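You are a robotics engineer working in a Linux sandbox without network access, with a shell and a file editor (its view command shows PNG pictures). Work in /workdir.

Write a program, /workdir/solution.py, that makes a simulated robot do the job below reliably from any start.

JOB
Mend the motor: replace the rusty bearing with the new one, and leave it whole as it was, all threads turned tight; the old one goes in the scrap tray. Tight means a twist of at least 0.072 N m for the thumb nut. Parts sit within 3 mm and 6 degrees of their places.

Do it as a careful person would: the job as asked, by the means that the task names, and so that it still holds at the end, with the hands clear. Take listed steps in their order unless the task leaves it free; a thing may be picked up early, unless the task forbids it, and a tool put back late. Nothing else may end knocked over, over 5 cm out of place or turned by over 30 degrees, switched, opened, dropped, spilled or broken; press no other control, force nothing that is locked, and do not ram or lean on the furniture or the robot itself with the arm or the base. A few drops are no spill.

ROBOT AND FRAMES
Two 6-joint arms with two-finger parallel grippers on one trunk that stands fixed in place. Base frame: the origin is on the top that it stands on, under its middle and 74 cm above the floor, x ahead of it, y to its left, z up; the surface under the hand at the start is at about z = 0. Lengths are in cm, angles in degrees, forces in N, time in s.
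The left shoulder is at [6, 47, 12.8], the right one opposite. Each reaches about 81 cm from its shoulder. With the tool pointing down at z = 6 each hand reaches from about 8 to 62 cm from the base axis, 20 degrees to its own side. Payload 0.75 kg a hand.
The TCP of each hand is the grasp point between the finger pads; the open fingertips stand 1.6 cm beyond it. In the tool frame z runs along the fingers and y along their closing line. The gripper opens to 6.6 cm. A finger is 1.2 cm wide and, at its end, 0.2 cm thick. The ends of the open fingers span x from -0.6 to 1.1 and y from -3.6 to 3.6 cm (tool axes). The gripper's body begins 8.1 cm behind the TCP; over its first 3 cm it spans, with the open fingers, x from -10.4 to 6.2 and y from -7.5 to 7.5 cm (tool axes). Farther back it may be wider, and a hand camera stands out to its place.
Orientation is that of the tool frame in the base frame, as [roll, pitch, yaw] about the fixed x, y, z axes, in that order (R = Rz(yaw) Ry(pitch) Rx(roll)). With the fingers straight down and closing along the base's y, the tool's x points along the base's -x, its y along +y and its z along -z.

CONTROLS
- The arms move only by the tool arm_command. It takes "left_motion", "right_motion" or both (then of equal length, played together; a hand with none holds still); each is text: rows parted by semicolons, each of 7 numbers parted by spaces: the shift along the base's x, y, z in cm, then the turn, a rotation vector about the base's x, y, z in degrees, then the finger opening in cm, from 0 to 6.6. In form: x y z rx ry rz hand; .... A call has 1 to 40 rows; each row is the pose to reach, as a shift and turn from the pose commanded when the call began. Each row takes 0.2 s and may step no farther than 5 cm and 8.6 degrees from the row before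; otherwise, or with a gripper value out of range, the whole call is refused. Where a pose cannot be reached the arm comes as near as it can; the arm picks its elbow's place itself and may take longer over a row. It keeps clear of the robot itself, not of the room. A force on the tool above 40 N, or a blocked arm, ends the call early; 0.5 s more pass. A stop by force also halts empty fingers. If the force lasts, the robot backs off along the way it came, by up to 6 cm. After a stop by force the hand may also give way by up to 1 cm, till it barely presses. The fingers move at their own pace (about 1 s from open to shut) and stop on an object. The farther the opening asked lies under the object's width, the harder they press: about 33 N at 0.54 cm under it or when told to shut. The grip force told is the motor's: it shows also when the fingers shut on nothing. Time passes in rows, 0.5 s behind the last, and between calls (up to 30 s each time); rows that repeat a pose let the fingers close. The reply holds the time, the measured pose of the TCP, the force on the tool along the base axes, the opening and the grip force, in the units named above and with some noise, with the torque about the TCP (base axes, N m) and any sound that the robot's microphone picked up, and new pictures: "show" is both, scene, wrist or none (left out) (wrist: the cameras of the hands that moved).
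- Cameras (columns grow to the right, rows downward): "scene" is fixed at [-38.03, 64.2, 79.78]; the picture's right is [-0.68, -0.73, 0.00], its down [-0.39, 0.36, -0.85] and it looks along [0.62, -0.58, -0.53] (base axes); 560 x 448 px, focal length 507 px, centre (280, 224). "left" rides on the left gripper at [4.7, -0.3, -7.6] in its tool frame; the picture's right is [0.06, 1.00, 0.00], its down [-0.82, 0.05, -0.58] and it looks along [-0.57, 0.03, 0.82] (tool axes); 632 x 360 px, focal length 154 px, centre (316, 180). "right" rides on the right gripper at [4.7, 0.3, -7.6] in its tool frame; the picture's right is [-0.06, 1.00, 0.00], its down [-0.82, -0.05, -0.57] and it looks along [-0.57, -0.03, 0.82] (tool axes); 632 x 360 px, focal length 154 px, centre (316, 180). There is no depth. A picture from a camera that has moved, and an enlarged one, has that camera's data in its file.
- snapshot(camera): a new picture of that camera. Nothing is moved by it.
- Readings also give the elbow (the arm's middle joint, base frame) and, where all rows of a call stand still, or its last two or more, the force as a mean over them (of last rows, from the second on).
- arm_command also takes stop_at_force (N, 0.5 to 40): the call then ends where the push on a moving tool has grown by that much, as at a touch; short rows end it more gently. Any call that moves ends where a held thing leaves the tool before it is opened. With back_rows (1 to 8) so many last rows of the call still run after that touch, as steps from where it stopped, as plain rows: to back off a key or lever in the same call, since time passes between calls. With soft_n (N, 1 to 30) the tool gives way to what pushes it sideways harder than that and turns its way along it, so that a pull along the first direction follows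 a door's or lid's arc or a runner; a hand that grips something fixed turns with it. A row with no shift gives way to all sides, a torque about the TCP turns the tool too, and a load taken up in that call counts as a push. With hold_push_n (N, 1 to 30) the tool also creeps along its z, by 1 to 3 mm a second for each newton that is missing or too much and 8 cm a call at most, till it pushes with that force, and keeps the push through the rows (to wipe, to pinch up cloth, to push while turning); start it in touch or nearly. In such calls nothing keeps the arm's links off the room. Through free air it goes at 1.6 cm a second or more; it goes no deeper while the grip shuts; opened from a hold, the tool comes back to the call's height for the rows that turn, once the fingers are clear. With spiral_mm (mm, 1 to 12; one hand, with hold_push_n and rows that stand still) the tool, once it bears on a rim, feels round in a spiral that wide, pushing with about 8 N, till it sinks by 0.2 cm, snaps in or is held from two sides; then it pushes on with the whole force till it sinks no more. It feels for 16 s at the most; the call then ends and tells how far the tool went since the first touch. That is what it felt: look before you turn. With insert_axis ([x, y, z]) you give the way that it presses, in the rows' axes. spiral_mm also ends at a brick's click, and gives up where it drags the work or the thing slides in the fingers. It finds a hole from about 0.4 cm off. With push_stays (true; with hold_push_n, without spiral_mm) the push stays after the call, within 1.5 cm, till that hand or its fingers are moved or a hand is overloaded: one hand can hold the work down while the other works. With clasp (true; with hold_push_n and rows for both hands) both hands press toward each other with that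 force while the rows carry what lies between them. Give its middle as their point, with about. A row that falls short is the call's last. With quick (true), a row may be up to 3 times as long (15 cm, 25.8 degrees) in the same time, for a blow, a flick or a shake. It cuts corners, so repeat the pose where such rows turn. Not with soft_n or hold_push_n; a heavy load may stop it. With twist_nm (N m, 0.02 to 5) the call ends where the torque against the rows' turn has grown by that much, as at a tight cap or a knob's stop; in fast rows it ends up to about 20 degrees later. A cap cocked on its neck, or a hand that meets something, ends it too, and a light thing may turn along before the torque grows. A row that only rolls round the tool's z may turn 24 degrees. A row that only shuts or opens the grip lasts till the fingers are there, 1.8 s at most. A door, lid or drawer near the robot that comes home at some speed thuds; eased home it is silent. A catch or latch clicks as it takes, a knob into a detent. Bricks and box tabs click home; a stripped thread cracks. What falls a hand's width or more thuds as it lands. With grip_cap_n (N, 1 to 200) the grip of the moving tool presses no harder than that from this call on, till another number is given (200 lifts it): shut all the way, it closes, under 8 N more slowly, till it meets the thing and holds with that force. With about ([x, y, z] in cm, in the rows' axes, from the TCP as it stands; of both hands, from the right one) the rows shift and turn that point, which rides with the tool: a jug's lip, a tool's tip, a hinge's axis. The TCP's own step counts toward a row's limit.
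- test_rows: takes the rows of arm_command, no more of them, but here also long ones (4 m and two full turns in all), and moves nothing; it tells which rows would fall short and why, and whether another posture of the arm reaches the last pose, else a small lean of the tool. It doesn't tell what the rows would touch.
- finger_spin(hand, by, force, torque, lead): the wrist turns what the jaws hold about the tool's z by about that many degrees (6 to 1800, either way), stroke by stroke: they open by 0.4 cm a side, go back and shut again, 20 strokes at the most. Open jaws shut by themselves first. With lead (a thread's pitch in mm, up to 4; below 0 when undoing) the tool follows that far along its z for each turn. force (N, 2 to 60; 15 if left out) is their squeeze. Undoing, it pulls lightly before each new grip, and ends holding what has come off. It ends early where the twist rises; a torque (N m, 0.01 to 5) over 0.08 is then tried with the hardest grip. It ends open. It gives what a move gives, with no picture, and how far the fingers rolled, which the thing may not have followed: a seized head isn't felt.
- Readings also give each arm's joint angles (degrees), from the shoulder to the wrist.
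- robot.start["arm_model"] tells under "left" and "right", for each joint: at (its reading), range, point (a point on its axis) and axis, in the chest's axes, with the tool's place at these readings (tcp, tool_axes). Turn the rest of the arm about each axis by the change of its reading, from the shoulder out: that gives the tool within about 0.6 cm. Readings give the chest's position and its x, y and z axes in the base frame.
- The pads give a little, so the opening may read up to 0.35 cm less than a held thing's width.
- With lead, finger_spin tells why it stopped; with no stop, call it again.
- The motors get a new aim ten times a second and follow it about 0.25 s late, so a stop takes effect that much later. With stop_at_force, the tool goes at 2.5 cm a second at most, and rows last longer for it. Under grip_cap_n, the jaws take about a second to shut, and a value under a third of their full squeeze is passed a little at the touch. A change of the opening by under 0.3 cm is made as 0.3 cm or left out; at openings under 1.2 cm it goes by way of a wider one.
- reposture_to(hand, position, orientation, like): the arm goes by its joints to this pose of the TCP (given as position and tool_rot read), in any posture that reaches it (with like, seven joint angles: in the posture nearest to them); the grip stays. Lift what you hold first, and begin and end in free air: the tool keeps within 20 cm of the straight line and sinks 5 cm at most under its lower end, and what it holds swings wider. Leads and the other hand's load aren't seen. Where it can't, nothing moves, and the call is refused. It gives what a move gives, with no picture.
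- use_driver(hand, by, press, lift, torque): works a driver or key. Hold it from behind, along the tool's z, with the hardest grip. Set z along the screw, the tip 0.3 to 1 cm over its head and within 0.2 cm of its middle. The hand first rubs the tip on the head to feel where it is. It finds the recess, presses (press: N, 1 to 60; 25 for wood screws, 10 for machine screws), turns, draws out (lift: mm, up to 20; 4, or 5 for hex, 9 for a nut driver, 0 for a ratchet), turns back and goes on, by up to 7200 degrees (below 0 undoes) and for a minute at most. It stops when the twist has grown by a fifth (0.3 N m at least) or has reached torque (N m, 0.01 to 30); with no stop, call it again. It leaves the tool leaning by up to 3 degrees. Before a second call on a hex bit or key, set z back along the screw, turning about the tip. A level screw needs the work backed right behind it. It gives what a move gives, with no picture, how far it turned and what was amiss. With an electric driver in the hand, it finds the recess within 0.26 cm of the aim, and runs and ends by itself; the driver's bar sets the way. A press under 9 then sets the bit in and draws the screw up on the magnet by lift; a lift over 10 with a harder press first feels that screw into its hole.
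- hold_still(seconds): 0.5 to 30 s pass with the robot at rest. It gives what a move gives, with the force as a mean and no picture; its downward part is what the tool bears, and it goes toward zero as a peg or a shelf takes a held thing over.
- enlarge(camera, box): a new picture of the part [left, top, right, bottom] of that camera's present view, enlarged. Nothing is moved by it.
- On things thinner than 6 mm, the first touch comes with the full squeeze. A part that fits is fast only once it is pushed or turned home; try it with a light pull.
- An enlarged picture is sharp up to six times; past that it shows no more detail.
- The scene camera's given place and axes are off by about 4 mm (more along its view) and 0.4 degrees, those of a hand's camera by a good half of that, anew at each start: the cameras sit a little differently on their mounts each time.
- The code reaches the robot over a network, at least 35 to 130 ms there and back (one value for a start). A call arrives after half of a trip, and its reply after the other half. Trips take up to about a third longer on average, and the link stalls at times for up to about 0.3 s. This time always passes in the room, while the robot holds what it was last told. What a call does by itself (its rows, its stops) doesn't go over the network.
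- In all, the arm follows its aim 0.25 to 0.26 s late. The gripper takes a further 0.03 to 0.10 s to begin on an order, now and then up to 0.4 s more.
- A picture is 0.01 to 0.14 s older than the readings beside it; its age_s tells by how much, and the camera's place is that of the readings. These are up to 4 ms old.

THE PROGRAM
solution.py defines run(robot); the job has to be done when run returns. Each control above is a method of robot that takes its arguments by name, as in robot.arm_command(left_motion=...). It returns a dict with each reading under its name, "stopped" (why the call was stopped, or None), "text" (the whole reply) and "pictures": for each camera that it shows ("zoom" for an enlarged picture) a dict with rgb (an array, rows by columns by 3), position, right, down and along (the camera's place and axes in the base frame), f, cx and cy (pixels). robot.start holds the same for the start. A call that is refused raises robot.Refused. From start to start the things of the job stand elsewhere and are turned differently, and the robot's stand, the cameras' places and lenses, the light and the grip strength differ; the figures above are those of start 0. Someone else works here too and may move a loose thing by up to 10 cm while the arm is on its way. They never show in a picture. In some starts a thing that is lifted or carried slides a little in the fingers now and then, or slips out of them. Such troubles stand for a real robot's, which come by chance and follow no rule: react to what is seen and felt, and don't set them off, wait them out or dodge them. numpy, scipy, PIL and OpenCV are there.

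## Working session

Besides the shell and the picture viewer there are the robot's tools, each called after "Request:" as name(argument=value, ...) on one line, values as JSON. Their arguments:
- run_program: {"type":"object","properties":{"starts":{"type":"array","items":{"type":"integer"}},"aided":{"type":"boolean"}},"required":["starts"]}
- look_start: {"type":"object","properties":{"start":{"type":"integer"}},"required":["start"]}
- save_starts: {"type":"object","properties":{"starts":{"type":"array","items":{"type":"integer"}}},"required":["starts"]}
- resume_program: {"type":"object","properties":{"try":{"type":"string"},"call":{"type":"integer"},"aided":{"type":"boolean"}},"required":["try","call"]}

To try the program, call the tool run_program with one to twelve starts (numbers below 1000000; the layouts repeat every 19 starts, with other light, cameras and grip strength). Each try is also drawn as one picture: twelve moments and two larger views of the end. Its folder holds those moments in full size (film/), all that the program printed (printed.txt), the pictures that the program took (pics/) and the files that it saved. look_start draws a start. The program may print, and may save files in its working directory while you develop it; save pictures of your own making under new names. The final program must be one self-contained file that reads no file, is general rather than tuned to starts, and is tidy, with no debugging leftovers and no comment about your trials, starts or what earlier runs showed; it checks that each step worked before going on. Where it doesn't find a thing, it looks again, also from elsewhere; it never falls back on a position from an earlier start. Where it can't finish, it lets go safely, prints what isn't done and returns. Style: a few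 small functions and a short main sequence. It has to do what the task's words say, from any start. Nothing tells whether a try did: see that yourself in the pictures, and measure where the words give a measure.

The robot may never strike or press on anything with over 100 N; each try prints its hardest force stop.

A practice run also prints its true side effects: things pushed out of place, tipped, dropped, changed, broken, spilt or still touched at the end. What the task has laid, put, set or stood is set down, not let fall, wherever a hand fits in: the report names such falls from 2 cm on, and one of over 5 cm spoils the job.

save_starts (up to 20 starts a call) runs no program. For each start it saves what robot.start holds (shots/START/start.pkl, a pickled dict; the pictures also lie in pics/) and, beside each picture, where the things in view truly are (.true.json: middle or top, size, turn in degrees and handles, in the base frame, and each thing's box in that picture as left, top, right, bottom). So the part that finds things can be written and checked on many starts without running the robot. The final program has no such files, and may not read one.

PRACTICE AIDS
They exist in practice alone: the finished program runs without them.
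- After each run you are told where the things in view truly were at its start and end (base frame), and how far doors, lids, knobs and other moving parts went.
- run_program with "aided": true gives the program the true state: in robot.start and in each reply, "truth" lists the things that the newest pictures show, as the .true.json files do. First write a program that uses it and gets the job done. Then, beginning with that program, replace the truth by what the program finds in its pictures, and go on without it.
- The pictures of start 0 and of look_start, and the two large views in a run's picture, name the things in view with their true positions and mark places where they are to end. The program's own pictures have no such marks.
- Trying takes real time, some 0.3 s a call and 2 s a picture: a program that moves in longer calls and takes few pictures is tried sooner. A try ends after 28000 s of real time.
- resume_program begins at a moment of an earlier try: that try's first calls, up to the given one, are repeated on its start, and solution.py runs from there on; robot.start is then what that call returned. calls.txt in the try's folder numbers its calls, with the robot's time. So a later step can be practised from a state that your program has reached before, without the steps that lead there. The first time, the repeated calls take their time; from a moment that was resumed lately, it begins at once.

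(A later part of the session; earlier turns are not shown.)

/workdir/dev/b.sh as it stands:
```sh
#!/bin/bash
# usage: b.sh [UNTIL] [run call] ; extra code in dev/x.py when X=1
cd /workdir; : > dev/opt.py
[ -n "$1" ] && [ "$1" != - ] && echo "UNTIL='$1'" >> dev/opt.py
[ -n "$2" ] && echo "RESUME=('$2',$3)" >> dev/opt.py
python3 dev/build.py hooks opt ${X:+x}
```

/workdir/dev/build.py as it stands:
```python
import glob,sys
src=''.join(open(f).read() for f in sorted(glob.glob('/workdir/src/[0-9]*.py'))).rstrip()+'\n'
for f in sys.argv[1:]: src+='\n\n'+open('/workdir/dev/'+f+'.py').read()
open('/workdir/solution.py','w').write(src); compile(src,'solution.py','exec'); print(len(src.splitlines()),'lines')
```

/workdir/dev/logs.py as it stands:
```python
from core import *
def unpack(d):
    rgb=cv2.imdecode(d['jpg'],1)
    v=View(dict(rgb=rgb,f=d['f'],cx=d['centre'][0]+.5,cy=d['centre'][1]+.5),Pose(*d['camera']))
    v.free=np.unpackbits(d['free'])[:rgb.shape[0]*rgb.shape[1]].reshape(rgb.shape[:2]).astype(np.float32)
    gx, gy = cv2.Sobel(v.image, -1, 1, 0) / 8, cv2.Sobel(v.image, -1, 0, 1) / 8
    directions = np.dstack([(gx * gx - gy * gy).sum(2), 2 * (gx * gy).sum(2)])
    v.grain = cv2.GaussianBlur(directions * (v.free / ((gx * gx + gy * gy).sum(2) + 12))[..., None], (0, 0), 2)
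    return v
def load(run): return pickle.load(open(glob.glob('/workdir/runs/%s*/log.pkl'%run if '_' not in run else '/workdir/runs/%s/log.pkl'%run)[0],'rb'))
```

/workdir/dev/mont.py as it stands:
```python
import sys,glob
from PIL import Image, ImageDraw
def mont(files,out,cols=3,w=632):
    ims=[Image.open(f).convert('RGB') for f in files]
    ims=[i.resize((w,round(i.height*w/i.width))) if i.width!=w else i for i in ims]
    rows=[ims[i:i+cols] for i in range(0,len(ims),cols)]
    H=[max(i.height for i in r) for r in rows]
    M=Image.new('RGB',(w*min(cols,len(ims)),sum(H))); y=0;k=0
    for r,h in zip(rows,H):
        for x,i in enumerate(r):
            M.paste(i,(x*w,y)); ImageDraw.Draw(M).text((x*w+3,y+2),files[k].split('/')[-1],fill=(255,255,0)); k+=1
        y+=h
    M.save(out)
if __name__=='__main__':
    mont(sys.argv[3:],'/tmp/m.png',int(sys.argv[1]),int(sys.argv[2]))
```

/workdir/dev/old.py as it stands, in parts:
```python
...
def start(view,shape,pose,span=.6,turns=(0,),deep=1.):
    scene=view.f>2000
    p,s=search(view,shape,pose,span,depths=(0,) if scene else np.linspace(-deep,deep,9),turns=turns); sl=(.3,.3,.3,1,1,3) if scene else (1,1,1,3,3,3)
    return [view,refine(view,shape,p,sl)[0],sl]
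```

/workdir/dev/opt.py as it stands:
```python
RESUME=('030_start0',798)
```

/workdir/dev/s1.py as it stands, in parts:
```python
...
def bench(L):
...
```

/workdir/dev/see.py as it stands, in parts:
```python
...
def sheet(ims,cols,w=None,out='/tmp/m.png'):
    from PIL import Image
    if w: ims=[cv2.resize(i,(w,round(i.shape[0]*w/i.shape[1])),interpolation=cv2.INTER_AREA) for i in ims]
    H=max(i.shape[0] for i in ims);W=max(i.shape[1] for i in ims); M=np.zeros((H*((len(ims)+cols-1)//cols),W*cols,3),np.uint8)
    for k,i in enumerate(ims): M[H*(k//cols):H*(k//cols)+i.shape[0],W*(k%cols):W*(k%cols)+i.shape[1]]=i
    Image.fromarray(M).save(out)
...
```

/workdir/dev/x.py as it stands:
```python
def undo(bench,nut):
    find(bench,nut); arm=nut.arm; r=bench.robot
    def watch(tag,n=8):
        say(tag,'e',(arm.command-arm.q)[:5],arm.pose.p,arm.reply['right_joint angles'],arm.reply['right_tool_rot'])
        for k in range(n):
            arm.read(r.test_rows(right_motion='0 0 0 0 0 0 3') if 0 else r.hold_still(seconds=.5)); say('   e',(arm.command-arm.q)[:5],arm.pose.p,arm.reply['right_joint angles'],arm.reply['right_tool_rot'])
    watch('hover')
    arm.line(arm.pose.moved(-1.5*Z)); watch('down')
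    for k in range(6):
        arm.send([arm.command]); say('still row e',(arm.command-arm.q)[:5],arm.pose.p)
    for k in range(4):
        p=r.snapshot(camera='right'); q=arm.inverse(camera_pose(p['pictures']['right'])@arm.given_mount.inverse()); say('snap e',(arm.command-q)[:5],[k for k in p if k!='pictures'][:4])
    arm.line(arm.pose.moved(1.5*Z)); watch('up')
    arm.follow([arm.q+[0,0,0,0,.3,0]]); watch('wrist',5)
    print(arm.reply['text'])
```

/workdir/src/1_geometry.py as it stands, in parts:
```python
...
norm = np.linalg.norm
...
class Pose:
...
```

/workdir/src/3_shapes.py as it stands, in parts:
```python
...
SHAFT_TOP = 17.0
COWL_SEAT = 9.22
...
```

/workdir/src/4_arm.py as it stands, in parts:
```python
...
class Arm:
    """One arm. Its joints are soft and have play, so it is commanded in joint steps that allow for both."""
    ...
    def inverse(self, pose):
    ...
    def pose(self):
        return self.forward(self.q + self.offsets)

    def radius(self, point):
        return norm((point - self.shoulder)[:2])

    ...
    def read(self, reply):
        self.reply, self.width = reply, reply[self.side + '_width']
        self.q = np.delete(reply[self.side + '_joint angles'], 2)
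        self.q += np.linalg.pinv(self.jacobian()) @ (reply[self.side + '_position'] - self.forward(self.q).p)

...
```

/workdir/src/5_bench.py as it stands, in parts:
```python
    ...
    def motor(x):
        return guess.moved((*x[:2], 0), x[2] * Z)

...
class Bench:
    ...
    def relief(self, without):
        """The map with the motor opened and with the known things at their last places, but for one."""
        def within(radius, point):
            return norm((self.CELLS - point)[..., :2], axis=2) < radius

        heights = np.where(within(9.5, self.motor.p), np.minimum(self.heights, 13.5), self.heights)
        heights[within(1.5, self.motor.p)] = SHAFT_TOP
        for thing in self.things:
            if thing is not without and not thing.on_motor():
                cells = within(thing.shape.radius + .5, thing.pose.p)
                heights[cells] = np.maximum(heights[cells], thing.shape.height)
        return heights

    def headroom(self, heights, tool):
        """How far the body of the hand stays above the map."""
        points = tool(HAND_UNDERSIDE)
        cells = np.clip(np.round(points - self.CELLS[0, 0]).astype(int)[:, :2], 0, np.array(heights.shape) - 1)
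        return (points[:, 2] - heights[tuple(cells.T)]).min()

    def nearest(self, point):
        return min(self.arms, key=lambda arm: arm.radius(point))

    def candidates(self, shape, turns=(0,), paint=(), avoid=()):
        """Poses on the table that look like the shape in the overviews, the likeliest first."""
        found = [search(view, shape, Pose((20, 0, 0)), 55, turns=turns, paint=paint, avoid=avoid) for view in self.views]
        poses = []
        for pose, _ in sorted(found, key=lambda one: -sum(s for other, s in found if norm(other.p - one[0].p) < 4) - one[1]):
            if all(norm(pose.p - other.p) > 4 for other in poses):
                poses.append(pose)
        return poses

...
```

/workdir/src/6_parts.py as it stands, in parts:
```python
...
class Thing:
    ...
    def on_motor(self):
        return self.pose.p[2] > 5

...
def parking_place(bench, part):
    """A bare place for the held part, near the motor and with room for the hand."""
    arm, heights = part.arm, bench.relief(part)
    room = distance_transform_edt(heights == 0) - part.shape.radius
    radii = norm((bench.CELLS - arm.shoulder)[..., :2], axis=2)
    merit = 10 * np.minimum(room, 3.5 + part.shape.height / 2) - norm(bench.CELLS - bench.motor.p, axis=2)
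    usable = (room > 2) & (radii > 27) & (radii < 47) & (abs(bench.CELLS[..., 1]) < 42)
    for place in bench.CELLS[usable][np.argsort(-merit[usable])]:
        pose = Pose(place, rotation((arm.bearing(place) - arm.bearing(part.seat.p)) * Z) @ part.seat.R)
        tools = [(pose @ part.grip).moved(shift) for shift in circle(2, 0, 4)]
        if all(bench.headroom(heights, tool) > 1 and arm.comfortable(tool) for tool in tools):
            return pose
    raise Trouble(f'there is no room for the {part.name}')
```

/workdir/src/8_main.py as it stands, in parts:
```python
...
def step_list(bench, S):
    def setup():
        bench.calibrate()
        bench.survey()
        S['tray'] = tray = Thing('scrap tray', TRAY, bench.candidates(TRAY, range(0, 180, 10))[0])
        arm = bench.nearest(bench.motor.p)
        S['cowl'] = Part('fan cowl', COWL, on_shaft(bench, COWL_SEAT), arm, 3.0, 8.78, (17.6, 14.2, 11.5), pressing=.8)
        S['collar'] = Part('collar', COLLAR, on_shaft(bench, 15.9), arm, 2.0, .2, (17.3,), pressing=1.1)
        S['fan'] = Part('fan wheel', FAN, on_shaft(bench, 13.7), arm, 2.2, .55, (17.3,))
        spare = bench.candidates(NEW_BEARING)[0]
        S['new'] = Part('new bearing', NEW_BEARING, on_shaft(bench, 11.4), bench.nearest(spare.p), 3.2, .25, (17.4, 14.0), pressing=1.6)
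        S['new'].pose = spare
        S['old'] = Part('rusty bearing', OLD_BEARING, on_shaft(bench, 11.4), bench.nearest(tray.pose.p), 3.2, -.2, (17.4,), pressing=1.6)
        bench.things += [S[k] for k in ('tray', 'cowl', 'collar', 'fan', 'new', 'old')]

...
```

```bash
cd /workdir; sed -i "s/self.q = np.delete(reply\[self.side + '_joint angles'\], 2)/self.q = np.delete(reply[self.side + '_joint angles'], 2) * (self.inward, 1, 1, self.inward, 1, self.inward)/" src/4_arm.py
cd dev; python3 - <<'E'
from logs import *
for k in (0,3,7,12):
    st=pickle.load(open(f'/workdir/shots/{k}/start.pkl','rb'))
    for side in ('left',):
        a=Arm.__new__(Arm); a.side=side; a.inward=-1; a.shoulder=np.round(np.add(st['chest position'], st['arm_model'][side]['point'][1]), 1); a.read(st)
        R=Rotation.from_euler('xyz',st[side+'_tool_rot'],degrees=True).as_matrix()
        print(a.q-a.inverse(Pose(st[side+'_position'],R)))
a.read({'left_width':1,'left_joint angles':[9.8, -4.3, 0.0, 78.7, 2.4, 104.2, 0.3],'left_position':[38.45, 40.57, 31.22]}); print(a.q)
E
cd ..; dev/b.sh - 030_start0 798
```

```text
[ 0.02  0.03 -0.02 -0.03  0.04  0.12]
[ 0.05  0.03 -0.05 -0.14  0.04 -0.01]
[-0.01 -0.02  0.03  0.03 -0.03  0.04]
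[ 0.01  0.   -0.   -0.01  0.    0.09]
[ -9.8   -4.24  78.76  -2.4  104.21  -0.3 ]
1188 lines
```

Request:
resume_program(try="030_start0", call=798, aided=true)

```text
start 0: the program ran to its end; ended at 894 s after 46 calls; force stops 0; side effects: mo shield is still touched; picture: runs/032_start0/film.png
truly, at the start (base frame, cm): new bearing middle [9.5, -6.6, 0.8], turned -85.0 degrees; fan wheel middle [25.0, -1.0, 14.8], turned -90.0 degrees; fan cowl middle [25.0, -1.0, 14.3], turned -90.0 degrees; scrap tray top [22.8, -25.6, 0.4], turned 146.0 degrees; scrap tray middle [22.8, -25.6, 1.4], turned 146.0 degrees; leaflet middle [49.1, -6.4, 13.3], turned -87.0 degrees
truly, at the end (base frame, cm): new bearing middle [9.5, -6.6, 0.8], turned -85.0 degrees; end shield middle [25.9, -0.9, 20.7], turned -90.0 degrees; fan wheel middle [44.1, -40.8, 1.1], turned -148.0 degrees; thumb nut middle [31.7, -41.6, 0.9], turned -154.0 degrees; thumb nut middle [29.8, 18.6, 0.9], turned -82.0 degrees; thumb nut middle [30.7, -37.6, 0.9], turned -144.0 degrees; fan collar middle [34.0, -34.7, 0.6], turned -128.0 degrees; fan cowl middle [-2.6, -19.2, 5.1], turned -39.0 degrees; rusty bearing middle [25.0, -1.0, 12.2], turned -90.0 degrees; scrap tray top [22.8, -25.6, 0.4], turned 146.0 degrees; leaflet middle [49.1, -6.4, 13.3], turned -87.0 degrees; scrap tray middle [22.8, -25.6, 1.4], turned 146.0 degrees
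GAVE UP in off shield there is no room for the end shield
['828 there is no room for the end shield', '833 there is no room for the end shield', '837 there is no room for the end shield', '841 there is no room for the end shield', '844 there is no room for the end shield', '844 there is no room for the end shield']
```

```bash
cd /workdir/dev; cat > ck.py <<'E'
from logs import *
import pickle as _pk
G=globals()
class _U(_pk.Unpickler):
    def persistent_load(s,k): return None if k=='robot' else G.get(k)
def ck(run,n): return _U(open('/workdir/runs/%s/ck%d.pkl'%(run,n),'rb')).load()
def mapim(h,k=4): return cv2.resize(cv2.applyColorMap((np.sqrt(h/30)*255).astype(np.uint8),cv2.COLORMAP_VIRIDIS)[::-1,::-1,::-1],None,fx=k,fy=k,interpolation=cv2.INTER_NEAREST)
E
python3 - <<'E'
from ck import *
b,S,_,_=ck('030_start0',798); b2,S2,_,_=ck('029_start4',227)
sheet([mapim(b.relief(S['shield'])),mapim(b2.relief(S2['shield']))],2)
E
```

```text
(no output)
```

View /tmp/m.png

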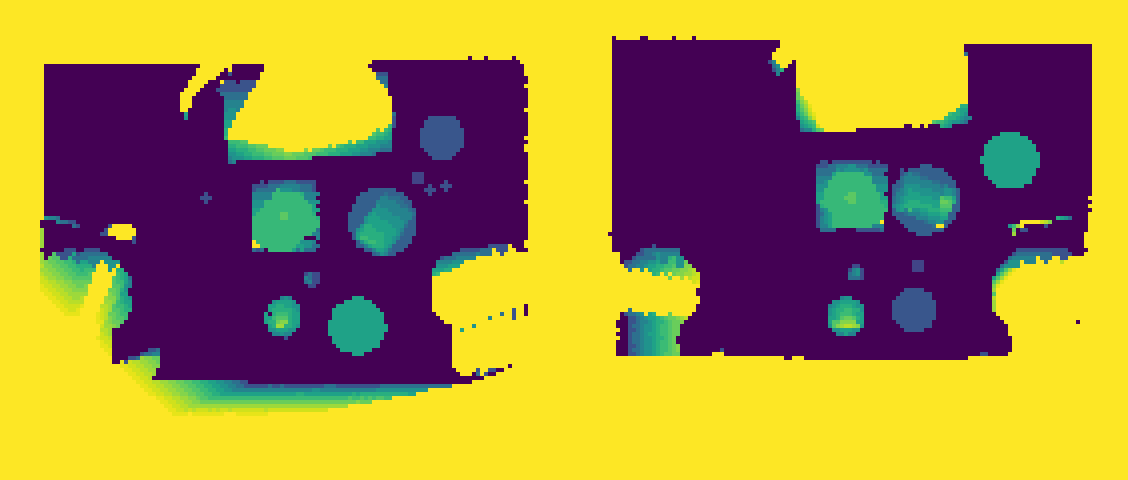

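```bash
cd /workdir; python3 - <<'E'
s=open('src/5_bench.py').read()
a=s.index("        heights = np.where(within(9.5"); b=s.index("    def headroom")
s=s[:a]+'''        heights = np.where(within(12.5, self.motor.p), np.minimum(self.heights, COWL_SEAT), self.heights)
        for thing in self.things:
            if thing is not without and not thing.on_motor():
                heights[within(thing.shape.radius + .5, thing.pose.p)] = thing.shape.height
        heights[within(7, self.motor.p)] = 13.5
        heights[within(1.5, self.motor.p)] = SHAFT_TOP
        return heights

'''+s[b:]
s=s.replace('''    def candidates(self''','''    def parking_cells(self, arm):
        radii = norm((self.CELLS - arm.shoulder)[..., :2], axis=2)
        return (radii > 25) & (radii < 48) & (abs(self.CELLS[..., 1]) < 45)

    def roomiest(self):
        """Of the arms that reach the motor about equally well, the one with more room to park its parts."""
        least = min(arm.radius(self.motor.p) for arm in self.arms)
        room = distance_transform_edt(self.heights == 0) > 8
        return max((arm for arm in self.arms if arm.radius(self.motor.p) < least + 4),
                   key=lambda arm: (room & self.parking_cells(arm)).sum())

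    def candidates(self''')
open('src/5_bench.py','w').write(s)
s=open('src/6_parts.py').read()
s=s.replace("""    radii = norm((bench.CELLS - arm.shoulder)[..., :2], axis=2)
""","").replace("usable = (room > 2) & (radii > 27) & (radii < 47) & (abs(bench.CELLS[..., 1]) < 42)","usable = (room > 2) & bench.parking_cells(arm)")
open('src/6_parts.py','w').write(s)
s=open('src/8_main.py').read()
s=s.replace("arm = bench.nearest(bench.motor.p)","arm = bench.roomiest()")
open('src/8_main.py','w').write(s)
E
dev/b.sh -
```

```text
1197 lines
```

Request:
run_program(starts=[0,6,7], aided=true)

```text
start 0: the program ran to its end; ended at 1108 s after 986 calls; force stops 1, the hardest at 40 N; side effects: none; picture: runs/033_start0/film.png
truly, at the start (base frame, cm): new bearing middle [9.5, -6.6, 0.8], turned -85.0 degrees; fan wheel middle [25.0, -1.0, 14.8], turned -90.0 degrees; fan cowl middle [25.0, -1.0, 14.3], turned -90.0 degrees; scrap tray top [22.8, -25.6, 0.4], turned 146.0 degrees; scrap tray middle [22.8, -25.6, 1.4], turned 146.0 degrees; leaflet middle [49.1, -6.4, 13.3], turned -87.0 degrees
truly, at the end (base frame, cm): end shield middle [25.7, -1.0, 12.1], turned -90.0 degrees; fan wheel middle [-1.0, 18.2, 1.1], turned -126.0 degrees; thumb nut middle [10.4, -16.6, 0.9], turned -82.0 degrees; thumb nut middle [8.0, 22.2, 0.9], turned -126.0 degrees; thumb nut middle [5.6, -23.1, 0.8], turned -139.0 degrees; fan collar middle [9.9, 15.9, 0.6], turned -103.0 degrees; fan cowl middle [25.9, 21.4, 5.1], turned -73.0 degrees; rusty bearing middle [22.9, -25.6, 1.2], turned -90.0 degrees; scrap tray top [22.6, -25.5, 0.4], turned 146.0 degrees; scrap tray middle [22.6, -25.5, 1.4], turned 146.0 degrees
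GAVE UP in do up 2 the thumb nut is out of reach
['892 stopped in row 4 (left hand): the held thing left ', '974 the thumb nut is out of reach', '978 the thumb nut is out of reach', '981 the thumb nut is out of reach', '984 the thumb nut is out of reach', '986 the thumb nut is out of reach', '986 the thumb nut is out of reach']

start 6: the program ran to its end; ended at 1074 s after 1006 calls; force stops 2, the hardest at 48 N; side effects: none; picture: runs/033_start6/film.png
truly, at the start (base frame, cm): new bearing middle [44.2, -11.0, 0.8], turned -172.0 degrees; fan wheel middle [35.0, -1.0, 14.8], turned -90.0 degrees; fan cowl middle [35.0, -1.0, 14.3], turned -90.0 degrees; scrap tray top [33.0, -25.4, 0.4], turned 60.0 degrees; scrap tray middle [33.0, -25.4, 1.4], turned 60.0 degrees; leaflet middle [61.5, 0.2, 13.3], turned -89.0 degrees
truly, at the end (base frame, cm): new bearing middle [44.2, -11.0, 0.8], turned -172.0 degrees; end shield middle [5.3, 13.6, 1.5], turned -125.0 degrees; fan wheel middle [20.8, 14.1, 1.1], turned -98.0 degrees; thumb nut middle [16.2, -5.7, 0.9], turned -81.0 degrees; thumb nut middle [11.7, 4.5, 0.9], turned -113.0 degrees; thumb nut middle [22.1, -16.1, 0.9], turned -102.0 degrees; fan collar middle [17.7, 1.0, 0.6], turned -107.0 degrees; fan cowl middle [35.9, 22.9, 5.1], turned -71.0 degrees; rusty bearing middle [33.3, -25.2, 1.2], turned -90.0 degrees; scrap tray top [33.0, -25.4, 0.4], turned 60.0 degrees; scrap tray middle [33.0, -25.4, 1.4], turned 60.0 degrees; leaflet middle [61.5, 0.2, 13.3], turned -89.0 degrees
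GAVE UP in on new the hand met something
['299 the fingers did not get the thumb nut', '951 the hand met something', '973 stopped in row 2 (right hand): the force on the to', '979 the hand met something', '1000 stopped in row 2 (right hand): the force on the to', '1006 the hand met something', '1006 the hand met something']

start 7: the program ran to its end; ended at 842 s after 773 calls; force stops 0; side effects: mo shield is still touched; picture: runs/033_start7/film.png
truly, at the start (base frame, cm): new bearing middle [22.4, 17.4, 0.8], turned -71.0 degrees; fan wheel middle [20.0, 4.0, 14.8], turned -90.0 degrees; thumb nut middle [25.4, 4.0, 12.5], turned -90.0 degrees; thumb nut middle [17.3, 8.7, 12.5], turned -90.0 degrees; fan cowl middle [20.0, 4.0, 14.3], turned -90.0 degrees; scrap tray top [25.9, -15.0, 0.4], turned 114.0 degrees; scrap tray middle [25.9, -15.0, 1.4], turned 114.0 degrees; leaflet middle [46.6, 7.2, 13.3], turned -90.0 degrees
truly, at the end (base frame, cm): new bearing middle [22.4, 17.4, 0.8], turned -71.0 degrees; end shield middle [20.7, 4.2, 20.3], turned -90.0 degrees; fan wheel middle [33.4, 40.2, 1.1], turned -32.0 degrees; thumb nut middle [14.8, 23.0, 0.9], turned -111.0 degrees; thumb nut middle [12.3, -15.0, 0.9], turned -114.0 degrees; fan collar middle [23.6, 24.5, 0.6], turned -67.0 degrees; fan cowl middle [-1.4, 17.7, 5.1], turned -121.0 degrees; rusty bearing middle [20.0, 4.0, 12.2], turned -90.0 degrees; scrap tray top [25.9, -15.0, 0.4], turned 114.0 degrees; scrap tray middle [25.9, -15.0, 1.4], turned 114.0 degrees; leaflet middle [46.6, 7.2, 13.3], turned -90.0 degrees
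GAVE UP in off shield there is no room for the end shield
['759 there is no room for the end shield', '764 there is no room for the end shield', '767 there is no room for the end shield', '770 there is no room for the end shield', '773 there is no room for the end shield', '773 there is no room for the end shield']
```

```bash
cd /workdir; sed -n '/===== off shield/,$p' runs/033_start0/log.txt | cut -c1-185 | sed 's/  */ /g' | head -90
```

```text
 671 763.6 ===== off shield
 678 776.7 look end shield l 2 [25.43 -0.47 10.77] tilt [0. 0.2] yaw 0.9 0.84/1.00 rel [1.15 0.01 6.78] w5.63 true [25.7, -1.0] foot 10.6 tilt 0 yaw -90.0
 688 786.7 look end shield l 0.5 [25.44 -0.47 10.82] tilt [-0.1 0.3] yaw 0.9 0.81/0.99 rel [ 0.55 -0.01 4.99] w5.63 true [25.7, -1.0] foot 10.6 tilt 0 yaw -90.0
 691 789.3 go err [ 0.03 0.02 -0.26] 0.4
 692 789.3 look end shield l 0.5 [25.44 -0.47 10.75] tilt [-0. 0.3] yaw 1.1 0.79/0.91 rel [ 0.38 -0.06 2.85] w5.63 true [25.7, -1.0] foot 10.6 tilt 0 yaw -90.0
 698 794.8 grasp [25.52 -0.74 13.91] F [ 5.3 -14.5 2.6] w4.22
 700 797.0 look end shield l 0.4 [25.57 -0.39 18.2 ] tilt [-0.2 0.6] yaw 1.1 0.84/1.00 rel [ 0.4 -0. 3.12] w4.22 true [25.8, -1.0] foot 18.0 tilt 0 yaw -90.0
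 700 797.0 park end shield [41. 32. 0.]
 705 804.2 look end shield l 0.4 [41.31 31.98 4.18] tilt [-0.2 0.2] yaw 49.2 0.80/1.00 rel [0.4 0. 3.17] w4.22 true [41.8, 31.8] foot 4.1 tilt 0 yaw -42.0
 712 810.2 go err [-0.01 -0.04 -0.29] 0.2
 715 814.2 push_down [41.44 31.76 3.13] F [-0.8 0.7 6.3] w4.22
 718 816.0 look end shield l 0.6 [41.22 31.89 -0.03] tilt [0.1 0.2] yaw 46.4 0.79/1.00 rel [ 0.41 -0.03 3.15] w5.63 true [41.7, 31.7] foot 0.0 tilt 0 yaw -45.0
 719 817.1 ===== seat
 719 817.1 ===== scrap
 726 827.4 look rusty bearing r 2 [25.47 -0.55 11.51] tilt [-0.3 -0.5] yaw -0.0 0.80/1.00 rel [0.83 0.25 5.43] w4.51 true [25.0, -1.0] foot 11.4 tilt 0 yaw -90.0
 733 832.5 look rusty bearing r 0.5 [25.45 -0.52 11.53] tilt [-0.2 -0.6] yaw -0.0 0.77/1.00 rel [0.3 0.07 3.71] w4.51 true [25.0, -1.0] foot 11.4 tilt 0 yaw -90.0
 737 835.9 go err [-0.03 -0.02 -0.14] 0.5
 738 835.9 look rusty bearing r 0.5 [25.39 -0.49 11.59] tilt [-0.2 -0.5] yaw -0.0 0.78/1.00 rel [0.28 0.03 1.27] w4.51 true [25.0, -1.0] foot 11.4 tilt 0 yaw -90.0
 741 838.7 grasp [25.53 -0.2 13.01] F [ 0.7 -0.2 0.5] w3.09
 742 839.9 strain 8 13.51 [25.51 -0.24 13.22] F [ -4.1 -8.4 -20.1] w3.09
 743 840.7 strain 8 14.01 [25.53 -0.24 13.67] F [ -4.9 -7.8 -21.4] w3.09
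 744 841.7 strain 8 14.51 [25.54 -0.25 14.09] F [ -4. -8.3 -21.7] w3.09
 745 842.4 strain 8 15.01 [25.53 -0.26 14.63] F [ -5.1 -9.1 -19.3] w3.11
 746 843.2 strain 8 15.51 [25.59 -0.17 15.56] F [ 0.2 0.1 -5.4] w3.09
 748 844.5 look rusty bearing r 0.4 [25.45 -0.59 18.66] tilt [-0.8 -1.5] yaw 0.3 0.83/1.00 rel [ 0.27 -0.01 1.56] w3.09 true [25.0, -1.0] foot 18.5 tilt 1 yaw -90.0
 753 850.4 look scrap tray r 3 [ 23.9 -25.15 -0.44] tilt [ 0.1 -0.4] yaw 146.9 0.83/0.50 rel [-5.14 0.31 17.45] w3.09 true [22.8, -25.6] foot 0.0 tilt 0 yaw 146.0
 757 855.6 look rusty bearing r 0.4 [ 24.06 -24.87 4.58] tilt [-0.2 -0.1] yaw 0.8 0.79/1.00 rel [ 0.27 -0.01 1.56] w3.09 true [23.2, -25.4] foot 4.6 tilt 0 yaw -89.0
 763 862.5 push_down [ 24. -24.73 2.11] F [ 0.8 1.3 10.2] w3.09
 766 864.2 look rusty bearing r 0.6 [ 23.77 -24.96 0.39] tilt [-0.3 -0.2] yaw 0.2 0.86/1.00 rel [0.28 0.14 1.74] w4.49 true [22.9, -25.6] foot 0.4 tilt 0 yaw -90.0
 767 865.4 ===== on new
 772 873.1 look new bearing r 2 [ 9.89 -6.13 0.16] tilt [-0.2 0.3] yaw 45.0 0.80/1.00 rel [ 1.05 -0.47 5.71] w4.49 true [9.5, -6.6] foot 0.0 tilt 0 yaw -85.0
 778 877.7 look new bearing r 0.5 [ 9.86 -6.12 0.17] tilt [-0.9 0. ] yaw 45.0 0.71/1.00 rel [ 1.2 -0.02 3.49] w4.49 true [9.5, -6.6] foot 0.0 tilt 0 yaw -85.0
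 781 880.4 go err [-0.01 -0. -0.15] 0.5
 782 880.4 look new bearing r 0.5 [ 9.88 -6.14 0.16] tilt [-0.9 -0.1] yaw 45.0 0.72/1.00 rel [ 0.62 -0.03 1.85] w4.49 true [9.5, -6.6] foot 0.0 tilt 0 yaw -85.0
 786 884.0 grasp [ 9.9 -6.19 2.19] F [1. 4.6 0. ] w3.09
 788 885.0 look new bearing r 0.4 [ 9.86 -6.32 1.42] tilt [-0.7 0.3] yaw 45.4 0.68/1.00 rel [ 0.59 -0.01 1.92] w3.09 true [9.5, -6.8] foot 1.2 tilt 0 yaw -85.0
 793 892.1 look new bearing r 0.4 [25.48 -0.54 18.42] tilt [ 0.3 -1.8] yaw -0.2 0.78/1.00 rel [ 0.56 -0.01 1.97] w3.09 true [25.0, -1.1] foot 18.2 tilt 1 yaw -131.0
 796 894.6 go err [ 0.02 0.02 -0.56] 0.3
 797 894.6 look new bearing r 0.4 [25.37 -0.46 16.85] tilt [-0. -0.2] yaw -0.2 0.80/1.00 rel [ 0.56 -0.01 1.96] w3.09 true [24.9, -1.0] foot 16.7 tilt 0 yaw -131.0
 800 913.9 SPIRAL ['the right tool went since the first touch: [-0.03, 0.04, -0.51]']
 802 915.7 push_down [25.35 -0.5 15.13] F [-0.2 0. 4.7] w3.07
 803 915.7 look new bearing r 0.4 [25.43 -0.4 13.1 ] tilt [-0.4 -0.8] yaw -0.5 0.72/0.92 rel [ 0.58 -0.01 1.94] w3.07 true [25.0, -1.0] foot 13.0 tilt 0 yaw -130.0
 806 917.9 look new bearing r 0.6 [25.43 -0.43 13.12] tilt [-0.2 -0.6] yaw -0.6 0.76/0.92 rel [ 0.52 -0. 1.91] w4.47 true [25.0, -1.0] foot 13.0 tilt 0 yaw -130.0
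 813 924.6 go err [ 0.01 -0. -0.21] 0.4
 814 925.8 strain -4 16.50 [25.64 0.25 16.46] F [ 2.8 9.4 16. ] w1.57
 815 926.7 strain -7 16.16 [25.66 0.28 16.44] F [ 1.4 2.3 15. ] w1.57
 816 927.5 strain -10 16.14 [25.66 0.29 16.37] F [ 2.9 6.4 22.4] w1.57
 817 928.3 strain -13 16.07 [25.64 0.22 16.18] F [ 3.1 6.6 21. ] w1.57
 818 929.2 strain -16 15.88 [25.62 0.18 15.96] F [ 1.8 4.1 21.9] w1.57
 819 930.2 strain -19 15.66 [25.62 0.19 15.67] F [ 1.7 3.9 22.8] w1.57
 820 931.2 strain -22 15.37 [25.63 0.18 15.05] F [ 3.7 8. 24.2] w1.57
 821 932.1 strain -25 14.77 [25.63 0.22 14.96] F [ 4.8 10.7 34.1] w1.57
 822 932.9 strain -28 14.77 [25.63 0.22 14.97] F [ 4.2 6.7 33.6] w1.57
 823 933.9 STOP arm_command stopped in row 1 (right hand): the force on the tool passed its limit at 40 N (the readings are from after the stop); the commanded pose is now the measured
 825 935.7 strain -31 14.77 [25.65 0.23 14.94] F [ 0.7 -0.9 8.1] w1.57
 829 938.4 look new bearing r 2 [25.39 -0.51 11.59] tilt [ 0.1 -1.5] yaw -0.0 0.83/0.92 rel [0.37 0.05 5.19] w4.47 true [25.0, -1.0] foot 11.4 tilt 1 yaw -130.0
 835 942.8 look new bearing r 0.5 [25.41 -0.5 11.58] tilt [ 0.3 -1.5] yaw -0.0 0.80/0.87 rel [ 0.28 -0.05 3.62] w4.47 true [25.0, -1.0] foot 11.4 tilt 1 yaw -130.0
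 845 950.1 look new bearing r 0.5 [25.4 -0.49 11.53] tilt [ 0.4 -1.3] yaw -0.0 0.77/0.92 rel [ 0.36 -0.04 1.95] w4.47 true [25.0, -1.0] foot 11.4 tilt 1 yaw -130.0
 856 958.7 go err [-0.06 -0.12 -0.35] 0.9
 857 959.4 ===== on shield
 864 970.1 look end shield l 2 [41.22 31.91 -0.02] tilt [0.1 0.2] yaw 46.0 0.85/1.00 rel [0.99 0.1 6.52] w5.63 true [41.7, 31.7] foot 0.0 tilt 0 yaw -45.0
 870 976.9 look end shield l 0.5 [41.2 31.9 -0.02] tilt [0.1 0.2] yaw 46.1 0.82/1.00 rel [ 0.5 -0.02 4.82] w5.63 true [41.7, 31.7] foot 0.0 tilt 0 yaw -45.0
 882 985.6 look end shield l 0.5 [41.2 31.9 -0.05] tilt [0.1 0.2] yaw 46.2 0.82/1.00 rel [0.45 0.02 3.12] w5.63 true [41.7, 31.7] foot 0.0 tilt 0 yaw -45.0
 887 990.5 grasp [41.46 31.74 2.98] F [ 0.2 -0.5 0.8] w4.22
 889 991.4 look end shield l 0.4 [40.89 32.03 0.99] tilt [0.3 0. ] yaw 46.3 0.81/1.00 rel [0.41 0. 2.98] w4.22 true [41.4, 31.8] foot 1.0 tilt 0 yaw -44.0
 890 993.5 STOP arm_command stopped in row 4 (left hand): the held thing left the tool; the commanded pose is now the measured one
 892 995.4 TROUBLE stopped in row 4 (left hand): the held thing left the tool; the commanded pose is now the measured one
 897 999.7 look end shield l 2 [40.94 31.8 0. ] tilt [0.1 0.1] yaw 46.7 0.82/1.00 rel [ 0.98 -0.06 8.38] w5.54 true [41.4, 31.6] foot 0.0 tilt 0 yaw -44.0
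 899 1003.6 look end shield l 0.5 [40.95 31.79 -0.02] tilt [0.1 0.1] yaw 46.9 0.84/1.00 rel [ 0.54 -0.05 5.01] w5.54 true [41.4, 31.6] foot 0.0 tilt 0 yaw -44.0
 902 1005.5 look end shield l 0.5 [40.94 31.79 -0.04] tilt [0. 0.2] yaw 47.0 0.80/1.00 rel [ 0.4 -0.05 2.96] w5.54 true [41.4, 31.6] foot 0.0 tilt 0 yaw -44.0
 909 1011.7 grasp [41.16 31.69 3.03] F [ 3. -1.6 1. ] w4.22
 911 1012.6 look end shield l 0.4 [40.74 31.92 1.16] tilt [0.1 0.1] yaw 47.1 0.83/1.00 rel [0.39 0.01 3.03] w4.22 true [41.3, 31.7] foot 1.2 tilt 0 yaw -44.0
 917 1021.2 look end shield l 0.4 [25.55 -0.52 18.12] tilt [-0.4 0.4] yaw 1.2 0.84/1.00 rel [0.39 0. 3.05] w4.22 true [25.8, -1.1] foot 17.9 tilt 0 yaw -90.0
 921 1023.8 look end shield l 0.4 [25.41 -0.4 17.38] tilt [0. 0.1] yaw 0.7 0.84/1.00 rel [0.39 0. 3.04] w4.22 true [25.7, -1.0] foot 17.1 tilt 0 yaw -90.0
 927 1034.9 STOP arm_command stopped in row 3 (left hand): it sank and bears again, or is held from two sides; the commanded pose is now the measured one
 927 1034.9 SPIRAL ['the left tool went since the first touch: [-0.08, 0.21, -1.93]']
 929 1036.7 push_down [25.53 -0.73 13.78] F [-1. 1. 5.6] w4.22
 930 1036.7 look end shield l 0.4 [25.45 -0.5 10.77] tilt [-0. 0.3] yaw 1.4 0.81/0.96 rel [0.41 0. 2.99] w4.22 true [25.7, -1.0] foot 10.6 tilt 0 yaw -90.0
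 933 1039.1 look end shield l 0.6 [25.43 -0.47 10.78] tilt [0.1 0.3] yaw 1.4 0.79/1.00 rel [ 0.41 -0.03 3. ] w5.63 true [25.7, -1.0] foot 10.6 tilt 0 yaw -90.0
 934 1040.1 ===== do up 2
 941 1053.5 MISS thumb nut r 2 [ 4.57 -17.56 0.79] tilt [0. 0.] yaw 24.4 0.00/0.00 rel [0.23 0.4 4.63] w2.96 true [10.4, -16.6] foot 0.0 tilt 0 yaw -82.0
 945 1057.6 MISS thumb nut r 2 [ 6.19 -22.86 0.32] tilt [0. 0.1] yaw 24.4 0.51/1.00 rel [0.24 0.31 5.76] w2.96 true [5.6, -23.1] foot -0.3 tilt 90 yaw -139.0
 970 1090.5 survey
 974 1097.2 MISS thumb nut r 2 [ 6.02 -23.05 0.52] tilt [-0. 0.1] yaw 0.0 0.43/1.00 rel [ 0.71 -0.09 5.2 ] w2.96 true [5.6, -23.1] foot -0.3 tilt 90 yaw -139.0
 974 1097.2 TROUBLE the thumb nut is out of reach
 978 1101.3 TROUBLE the thumb nut is out of reach
 981 1104.0 TROUBLE the thumb nut is out of reach
 984 1106.3 TROUBLE the thumb nut is out of reach
 986 1107.9 TROUBLE the thumb nut is out of reach
 986 1107.9 TROUBLE the thumb nut is out of reach
```

```bash
cd /workdir; sed -n '/===== undo 0/,/===== undo 1/p' runs/033_start6/log.txt | cut -c1-185 | sed 's/  */ /g' | grep -v "go err" | head -32;  sed -n '/===== on new/,$p' runs/033_start6/log.txt | cut -c1-185 | sed 's/  */ /g' | head -14
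```

```text
 245 253.9 ===== undo 0
 253 266.8 look thumb nut r 2 [40.18 -1.08 11.65] tilt [-0.5 -1. ] yaw -0.0 0.71/1.00 rel [ 1.38 -0.31 5.08] w3.00 true [40.4, -1.0] foot 11.6 tilt 0 yaw -90.0
 264 275.1 look thumb nut r 0.5 [40.21 -1.04 11.63] tilt [-1.7 -1.4] yaw -0.0 0.75/1.00 rel [ 0.24 -0.02 3.81] w3.00 true [40.4, -1.0] foot 11.6 tilt 0 yaw -90.0
 277 284.3 look thumb nut r 0.5 [40.24 -1.03 11.66] tilt [-1.5 -2.4] yaw -0.0 0.67/1.00 rel [ 0.05 -0.2 1.81] w3.00 true [40.4, -1.0] foot 11.6 tilt 0 yaw -90.0
 299 303.1 TROUBLE the fingers did not get the thumb nut
 304 313.0 look thumb nut r 2 [40.28 -1.03 11.56] tilt [-2. -1.7] yaw -0.0 0.73/1.00 rel [1.13 0.06 5.77] w3.00 true [40.4, -1.0] foot 11.6 tilt 0 yaw -90.0
 310 317.5 look thumb nut r 0.5 [40.21 -1.09 11.73] tilt [-3.6 -1.4] yaw -0.0 0.70/1.00 rel [0.44 0.04 3.82] w3.00 true [40.4, -1.0] foot 11.6 tilt 0 yaw -90.0
 317 322.5 look thumb nut r 0.5 [40.24 -1.03 11.6 ] tilt [-2.9 -0.9] yaw 0.0 0.68/1.00 rel [0.11 0.02 2.7 ] w3.00 true [40.4, -1.0] foot 11.6 tilt 0 yaw -90.0
 334 339.8 roll -160 -159 [40.23 -1.08 14.66] F [4.8 5. 0. ] w1.51 Tz -0.02
 344 353.6 roll -160 -159 [40.25 -1.1 13.68] F [-11.4 -15.6 -3. ] w1.51 Tz -0.02
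 358 370.2 roll -160 -159 [40.15 -1.15 14.02] F [ -9.8 -11.7 -9.7] w1.51 Tz -0.01
 368 383.8 roll -160 -159 [40.41 -0.98 15.13] F [12.6 16.4 4. ] w1.41 Tz -0.04
 385 403.4 roll -160 -160 [40.21 -1.1 14.28] F [7.6 9.3 6.5] w1.51 Tz -0.02
 392 414.5 roll -160 -159 [40.14 -1.16 14.19] F [-8.4 -8.9 -5.6] w1.51 Tz -0.05
 408 432.7 roll -160 -159 [40.14 -1.12 14.5 ] F [ 0.2 1.6 -1.8] w1.53 Tz 0.0
 423 448.8 STOP arm_command stopped in row 6 (right hand): the held thing left the tool; the commanded pose is now the measured one
 425 450.9 roll -160 35 [38.97 -0.06 14.4 ] F [4.2 6. 8.5] w0.00 Tz -0.02
 438 465.9 roll -160 -159 [40.1 -1.2 15.34] F [-10.6 -13.9 -6.3] w1.51 Tz -0.01
 444 471.5 look thumb nut r 2 [40.26 -1.05 12.04] tilt [-2.9 -0.8] yaw 0.0 0.81/1.00 rel [0.77 0.15 4.77] w3.00 true [40.4, -1.0] foot 12.1 tilt 0 yaw -100.0
 454 478.9 look thumb nut r 0.5 [40.25 -1.06 12.08] tilt [-2.6 -0.9] yaw 0.0 0.75/1.00 rel [0.43 0.02 3.92] w3.00 true [40.4, -1.0] foot 12.1 tilt 0 yaw -100.0
 464 486.1 look thumb nut r 0.5 [40.25 -1.06 12.16] tilt [-2.7 -1.2] yaw 0.0 0.67/1.00 rel [-0.07 -0.07 1.48] w3.00 true [40.4, -1.0] foot 12.1 tilt 0 yaw -100.0
 479 497.8 look thumb nut r 0.4 [40.55 -0.99 14.4 ] tilt [-2.3 -2.6] yaw -0.1 0.71/1.00 rel [ 0.01 -0.03 2.33] w1.53 true [40.6, -1.1] foot 14.5 tilt 2 yaw -102.0
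 479 497.8 park thumb nut [16. -6. 0.]
 485 505.8 look thumb nut r 0.4 [15.99 -5.9 4.1 ] tilt [-0.4 -0.4] yaw 22.7 0.63/1.00 rel [ 0.01 -0.03 2.32] w1.53 true [16.1, -6.2] foot 4.4 tilt 0 yaw -79.0
 498 518.0 push_down [16.07 -5.54 2.74] F [0.4 0.4 1.6] w1.53
 501 519.7 look thumb nut r 0.6 [16.12 -5.54 -0.14] tilt [-2.5 -1.6] yaw 22.6 0.67/1.00 rel [ 0.19 -0.07 2.83] w3.02 true [16.2, -5.7] foot 0.0 tilt 0 yaw -81.0
 502 520.9 ===== undo 1
 946 1018.9 ===== on new
 950 1025.1 look new bearing r 2 [ 44.18 -11.17 0.1 ] tilt [-0.7 -0.1] yaw -45.0 0.84/1.00 rel [ 3.65 -0.8 5.78] w4.35 true [44.2, -11.0] foot 0.0 tilt 0 yaw -172.0
 951 1026.6 TROUBLE the hand met something
 957 1032.2 look new bearing r 2 [ 44.15 -11.14 0.13] tilt [-0.5 -0.2] yaw -30.0 0.86/1.00 rel [ 3.4 -0.16 5.05] w4.47 true [44.2, -11.0] foot 0.0 tilt 0 yaw -172.0
 969 1042.0 go err [ 0.18 -0.17 0.34] 0.5
 970 1042.0 look new bearing r 0.5 [ 44.21 -11.1 0.09] tilt [-0.8 -0.1] yaw -30.0 0.78/1.00 rel [1.95 0.27 3.8 ] w4.47 true [44.2, -11.0] foot 0.0 tilt 0 yaw -172.0
 971 1043.3 STOP arm_command stopped in row 2 (right hand): the force on the tool passed its limit at 44 N (the readings are from after the stop); the commanded pose is now the measured
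 973 1045.2 TROUBLE stopped in row 2 (right hand): the force on the tool passed its limit at 44 N (the readings are from after the stop); the commanded pose is now the measured one
 978 1049.5 look new bearing r 2 [ 44.15 -11.17 0.11] tilt [-0.7 -0.1] yaw -45.0 0.84/1.00 rel [ 3.11 -0.1 5.24] w4.47 true [44.2, -11.0] foot 0.0 tilt 0 yaw -172.0
 979 1051.0 TROUBLE the hand met something
 984 1055.6 look new bearing r 2 [ 44.15 -11.12 0.1 ] tilt [-0.6 -0.3] yaw -30.0 0.83/1.00 rel [ 3.13 -0.03 5.23] w4.47 true [44.2, -11.0] foot 0.0 tilt 0 yaw -172.0
 996 1065.4 go err [ 0.2 -0.25 0.38] 0.8
 997 1065.4 look new bearing r 0.5 [ 44.22 -11.11 0.08] tilt [-0.9 -0.1] yaw -30.0 0.76/1.00 rel [1.93 0.37 3.79] w4.47 true [44.2, -11.0] foot 0.0 tilt 0 yaw -172.0
 998 1066.5 STOP arm_command stopped in row 2 (right hand): the force on the tool passed its limit at 48 N (the readings are from after the stop); the commanded pose is now the measured
```

```bash
cd /workdir/dev; python3 - <<'E'
from logs import *
L=load('033_start0'); last=None
for e in L:
    T=[(t['centre'][:2],t['tilt']) for t in e['truth'] or [] if t['name']=='thumb nut' and t['centre'][1]<-12]
    if T and T!=last: print(e['n'],e.get('name'),T); last=T
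E
grep -n -E "=====|park" ../runs/033_start0/log.txt | sed -n 8,16p; ls ../runs/033_start6/film; python3 mont.py 2 640 $(ls ../runs/033_start6/film/* | tail -2) $(ls ../runs/033_start6/pics/*zoom.png | tail -2)
```

```text
349 thumb nut [([10.3, -16.4], 1)]
363 thumb nut [([10.4, -16.6], 0)]
661 thumb nut [([10.4, -16.6], 0), ([4.3, -18.2], 0)]
670 thumb nut [([4.4, -17.9], 0)]
678 end shield [([10.4, -16.6], 0), ([4.4, -17.9], 0)]
692 end shield [([4.4, -17.9], 0)]
700 end shield [([10.4, -16.6], 0), ([4.4, -17.9], 0)]
753 scrap tray [([10.4, -16.6], 0)]
917 end shield [([10.4, -16.6], 0), ([4.4, -17.9], 0)]
941 thumb nut [([10.4, -16.6], 0)]
945 thumb nut [([5.6, -23.1], 90)]
970 None [([10.4, -16.6], 0), ([5.6, -23.1], 90)]
55: 211  222.8 ===== nuts
56: 216  229.4 ===== undo 0
78: 344  385.0   park thumb nut [ 11. -16.   0.]
83: 364  405.0 ===== undo 1
104: 506  570.2   park thumb nut [ 8. 22.  0.]
109: 520  585.5 ===== undo 2
131: 656  747.4   park thumb nut [  5. -18.   0.]
135: 671  763.6 ===== off shield
142: 700  797.0   park end shield [41. 32.  0.]
00_0s.png
01_42s.png
02_79s.png
03_124s.png
04_173s.png
05_268s.png
06_370s.png
07_534s.png
08_628s.png
09_774s.png
10_906s.png
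11_1074s.png
```

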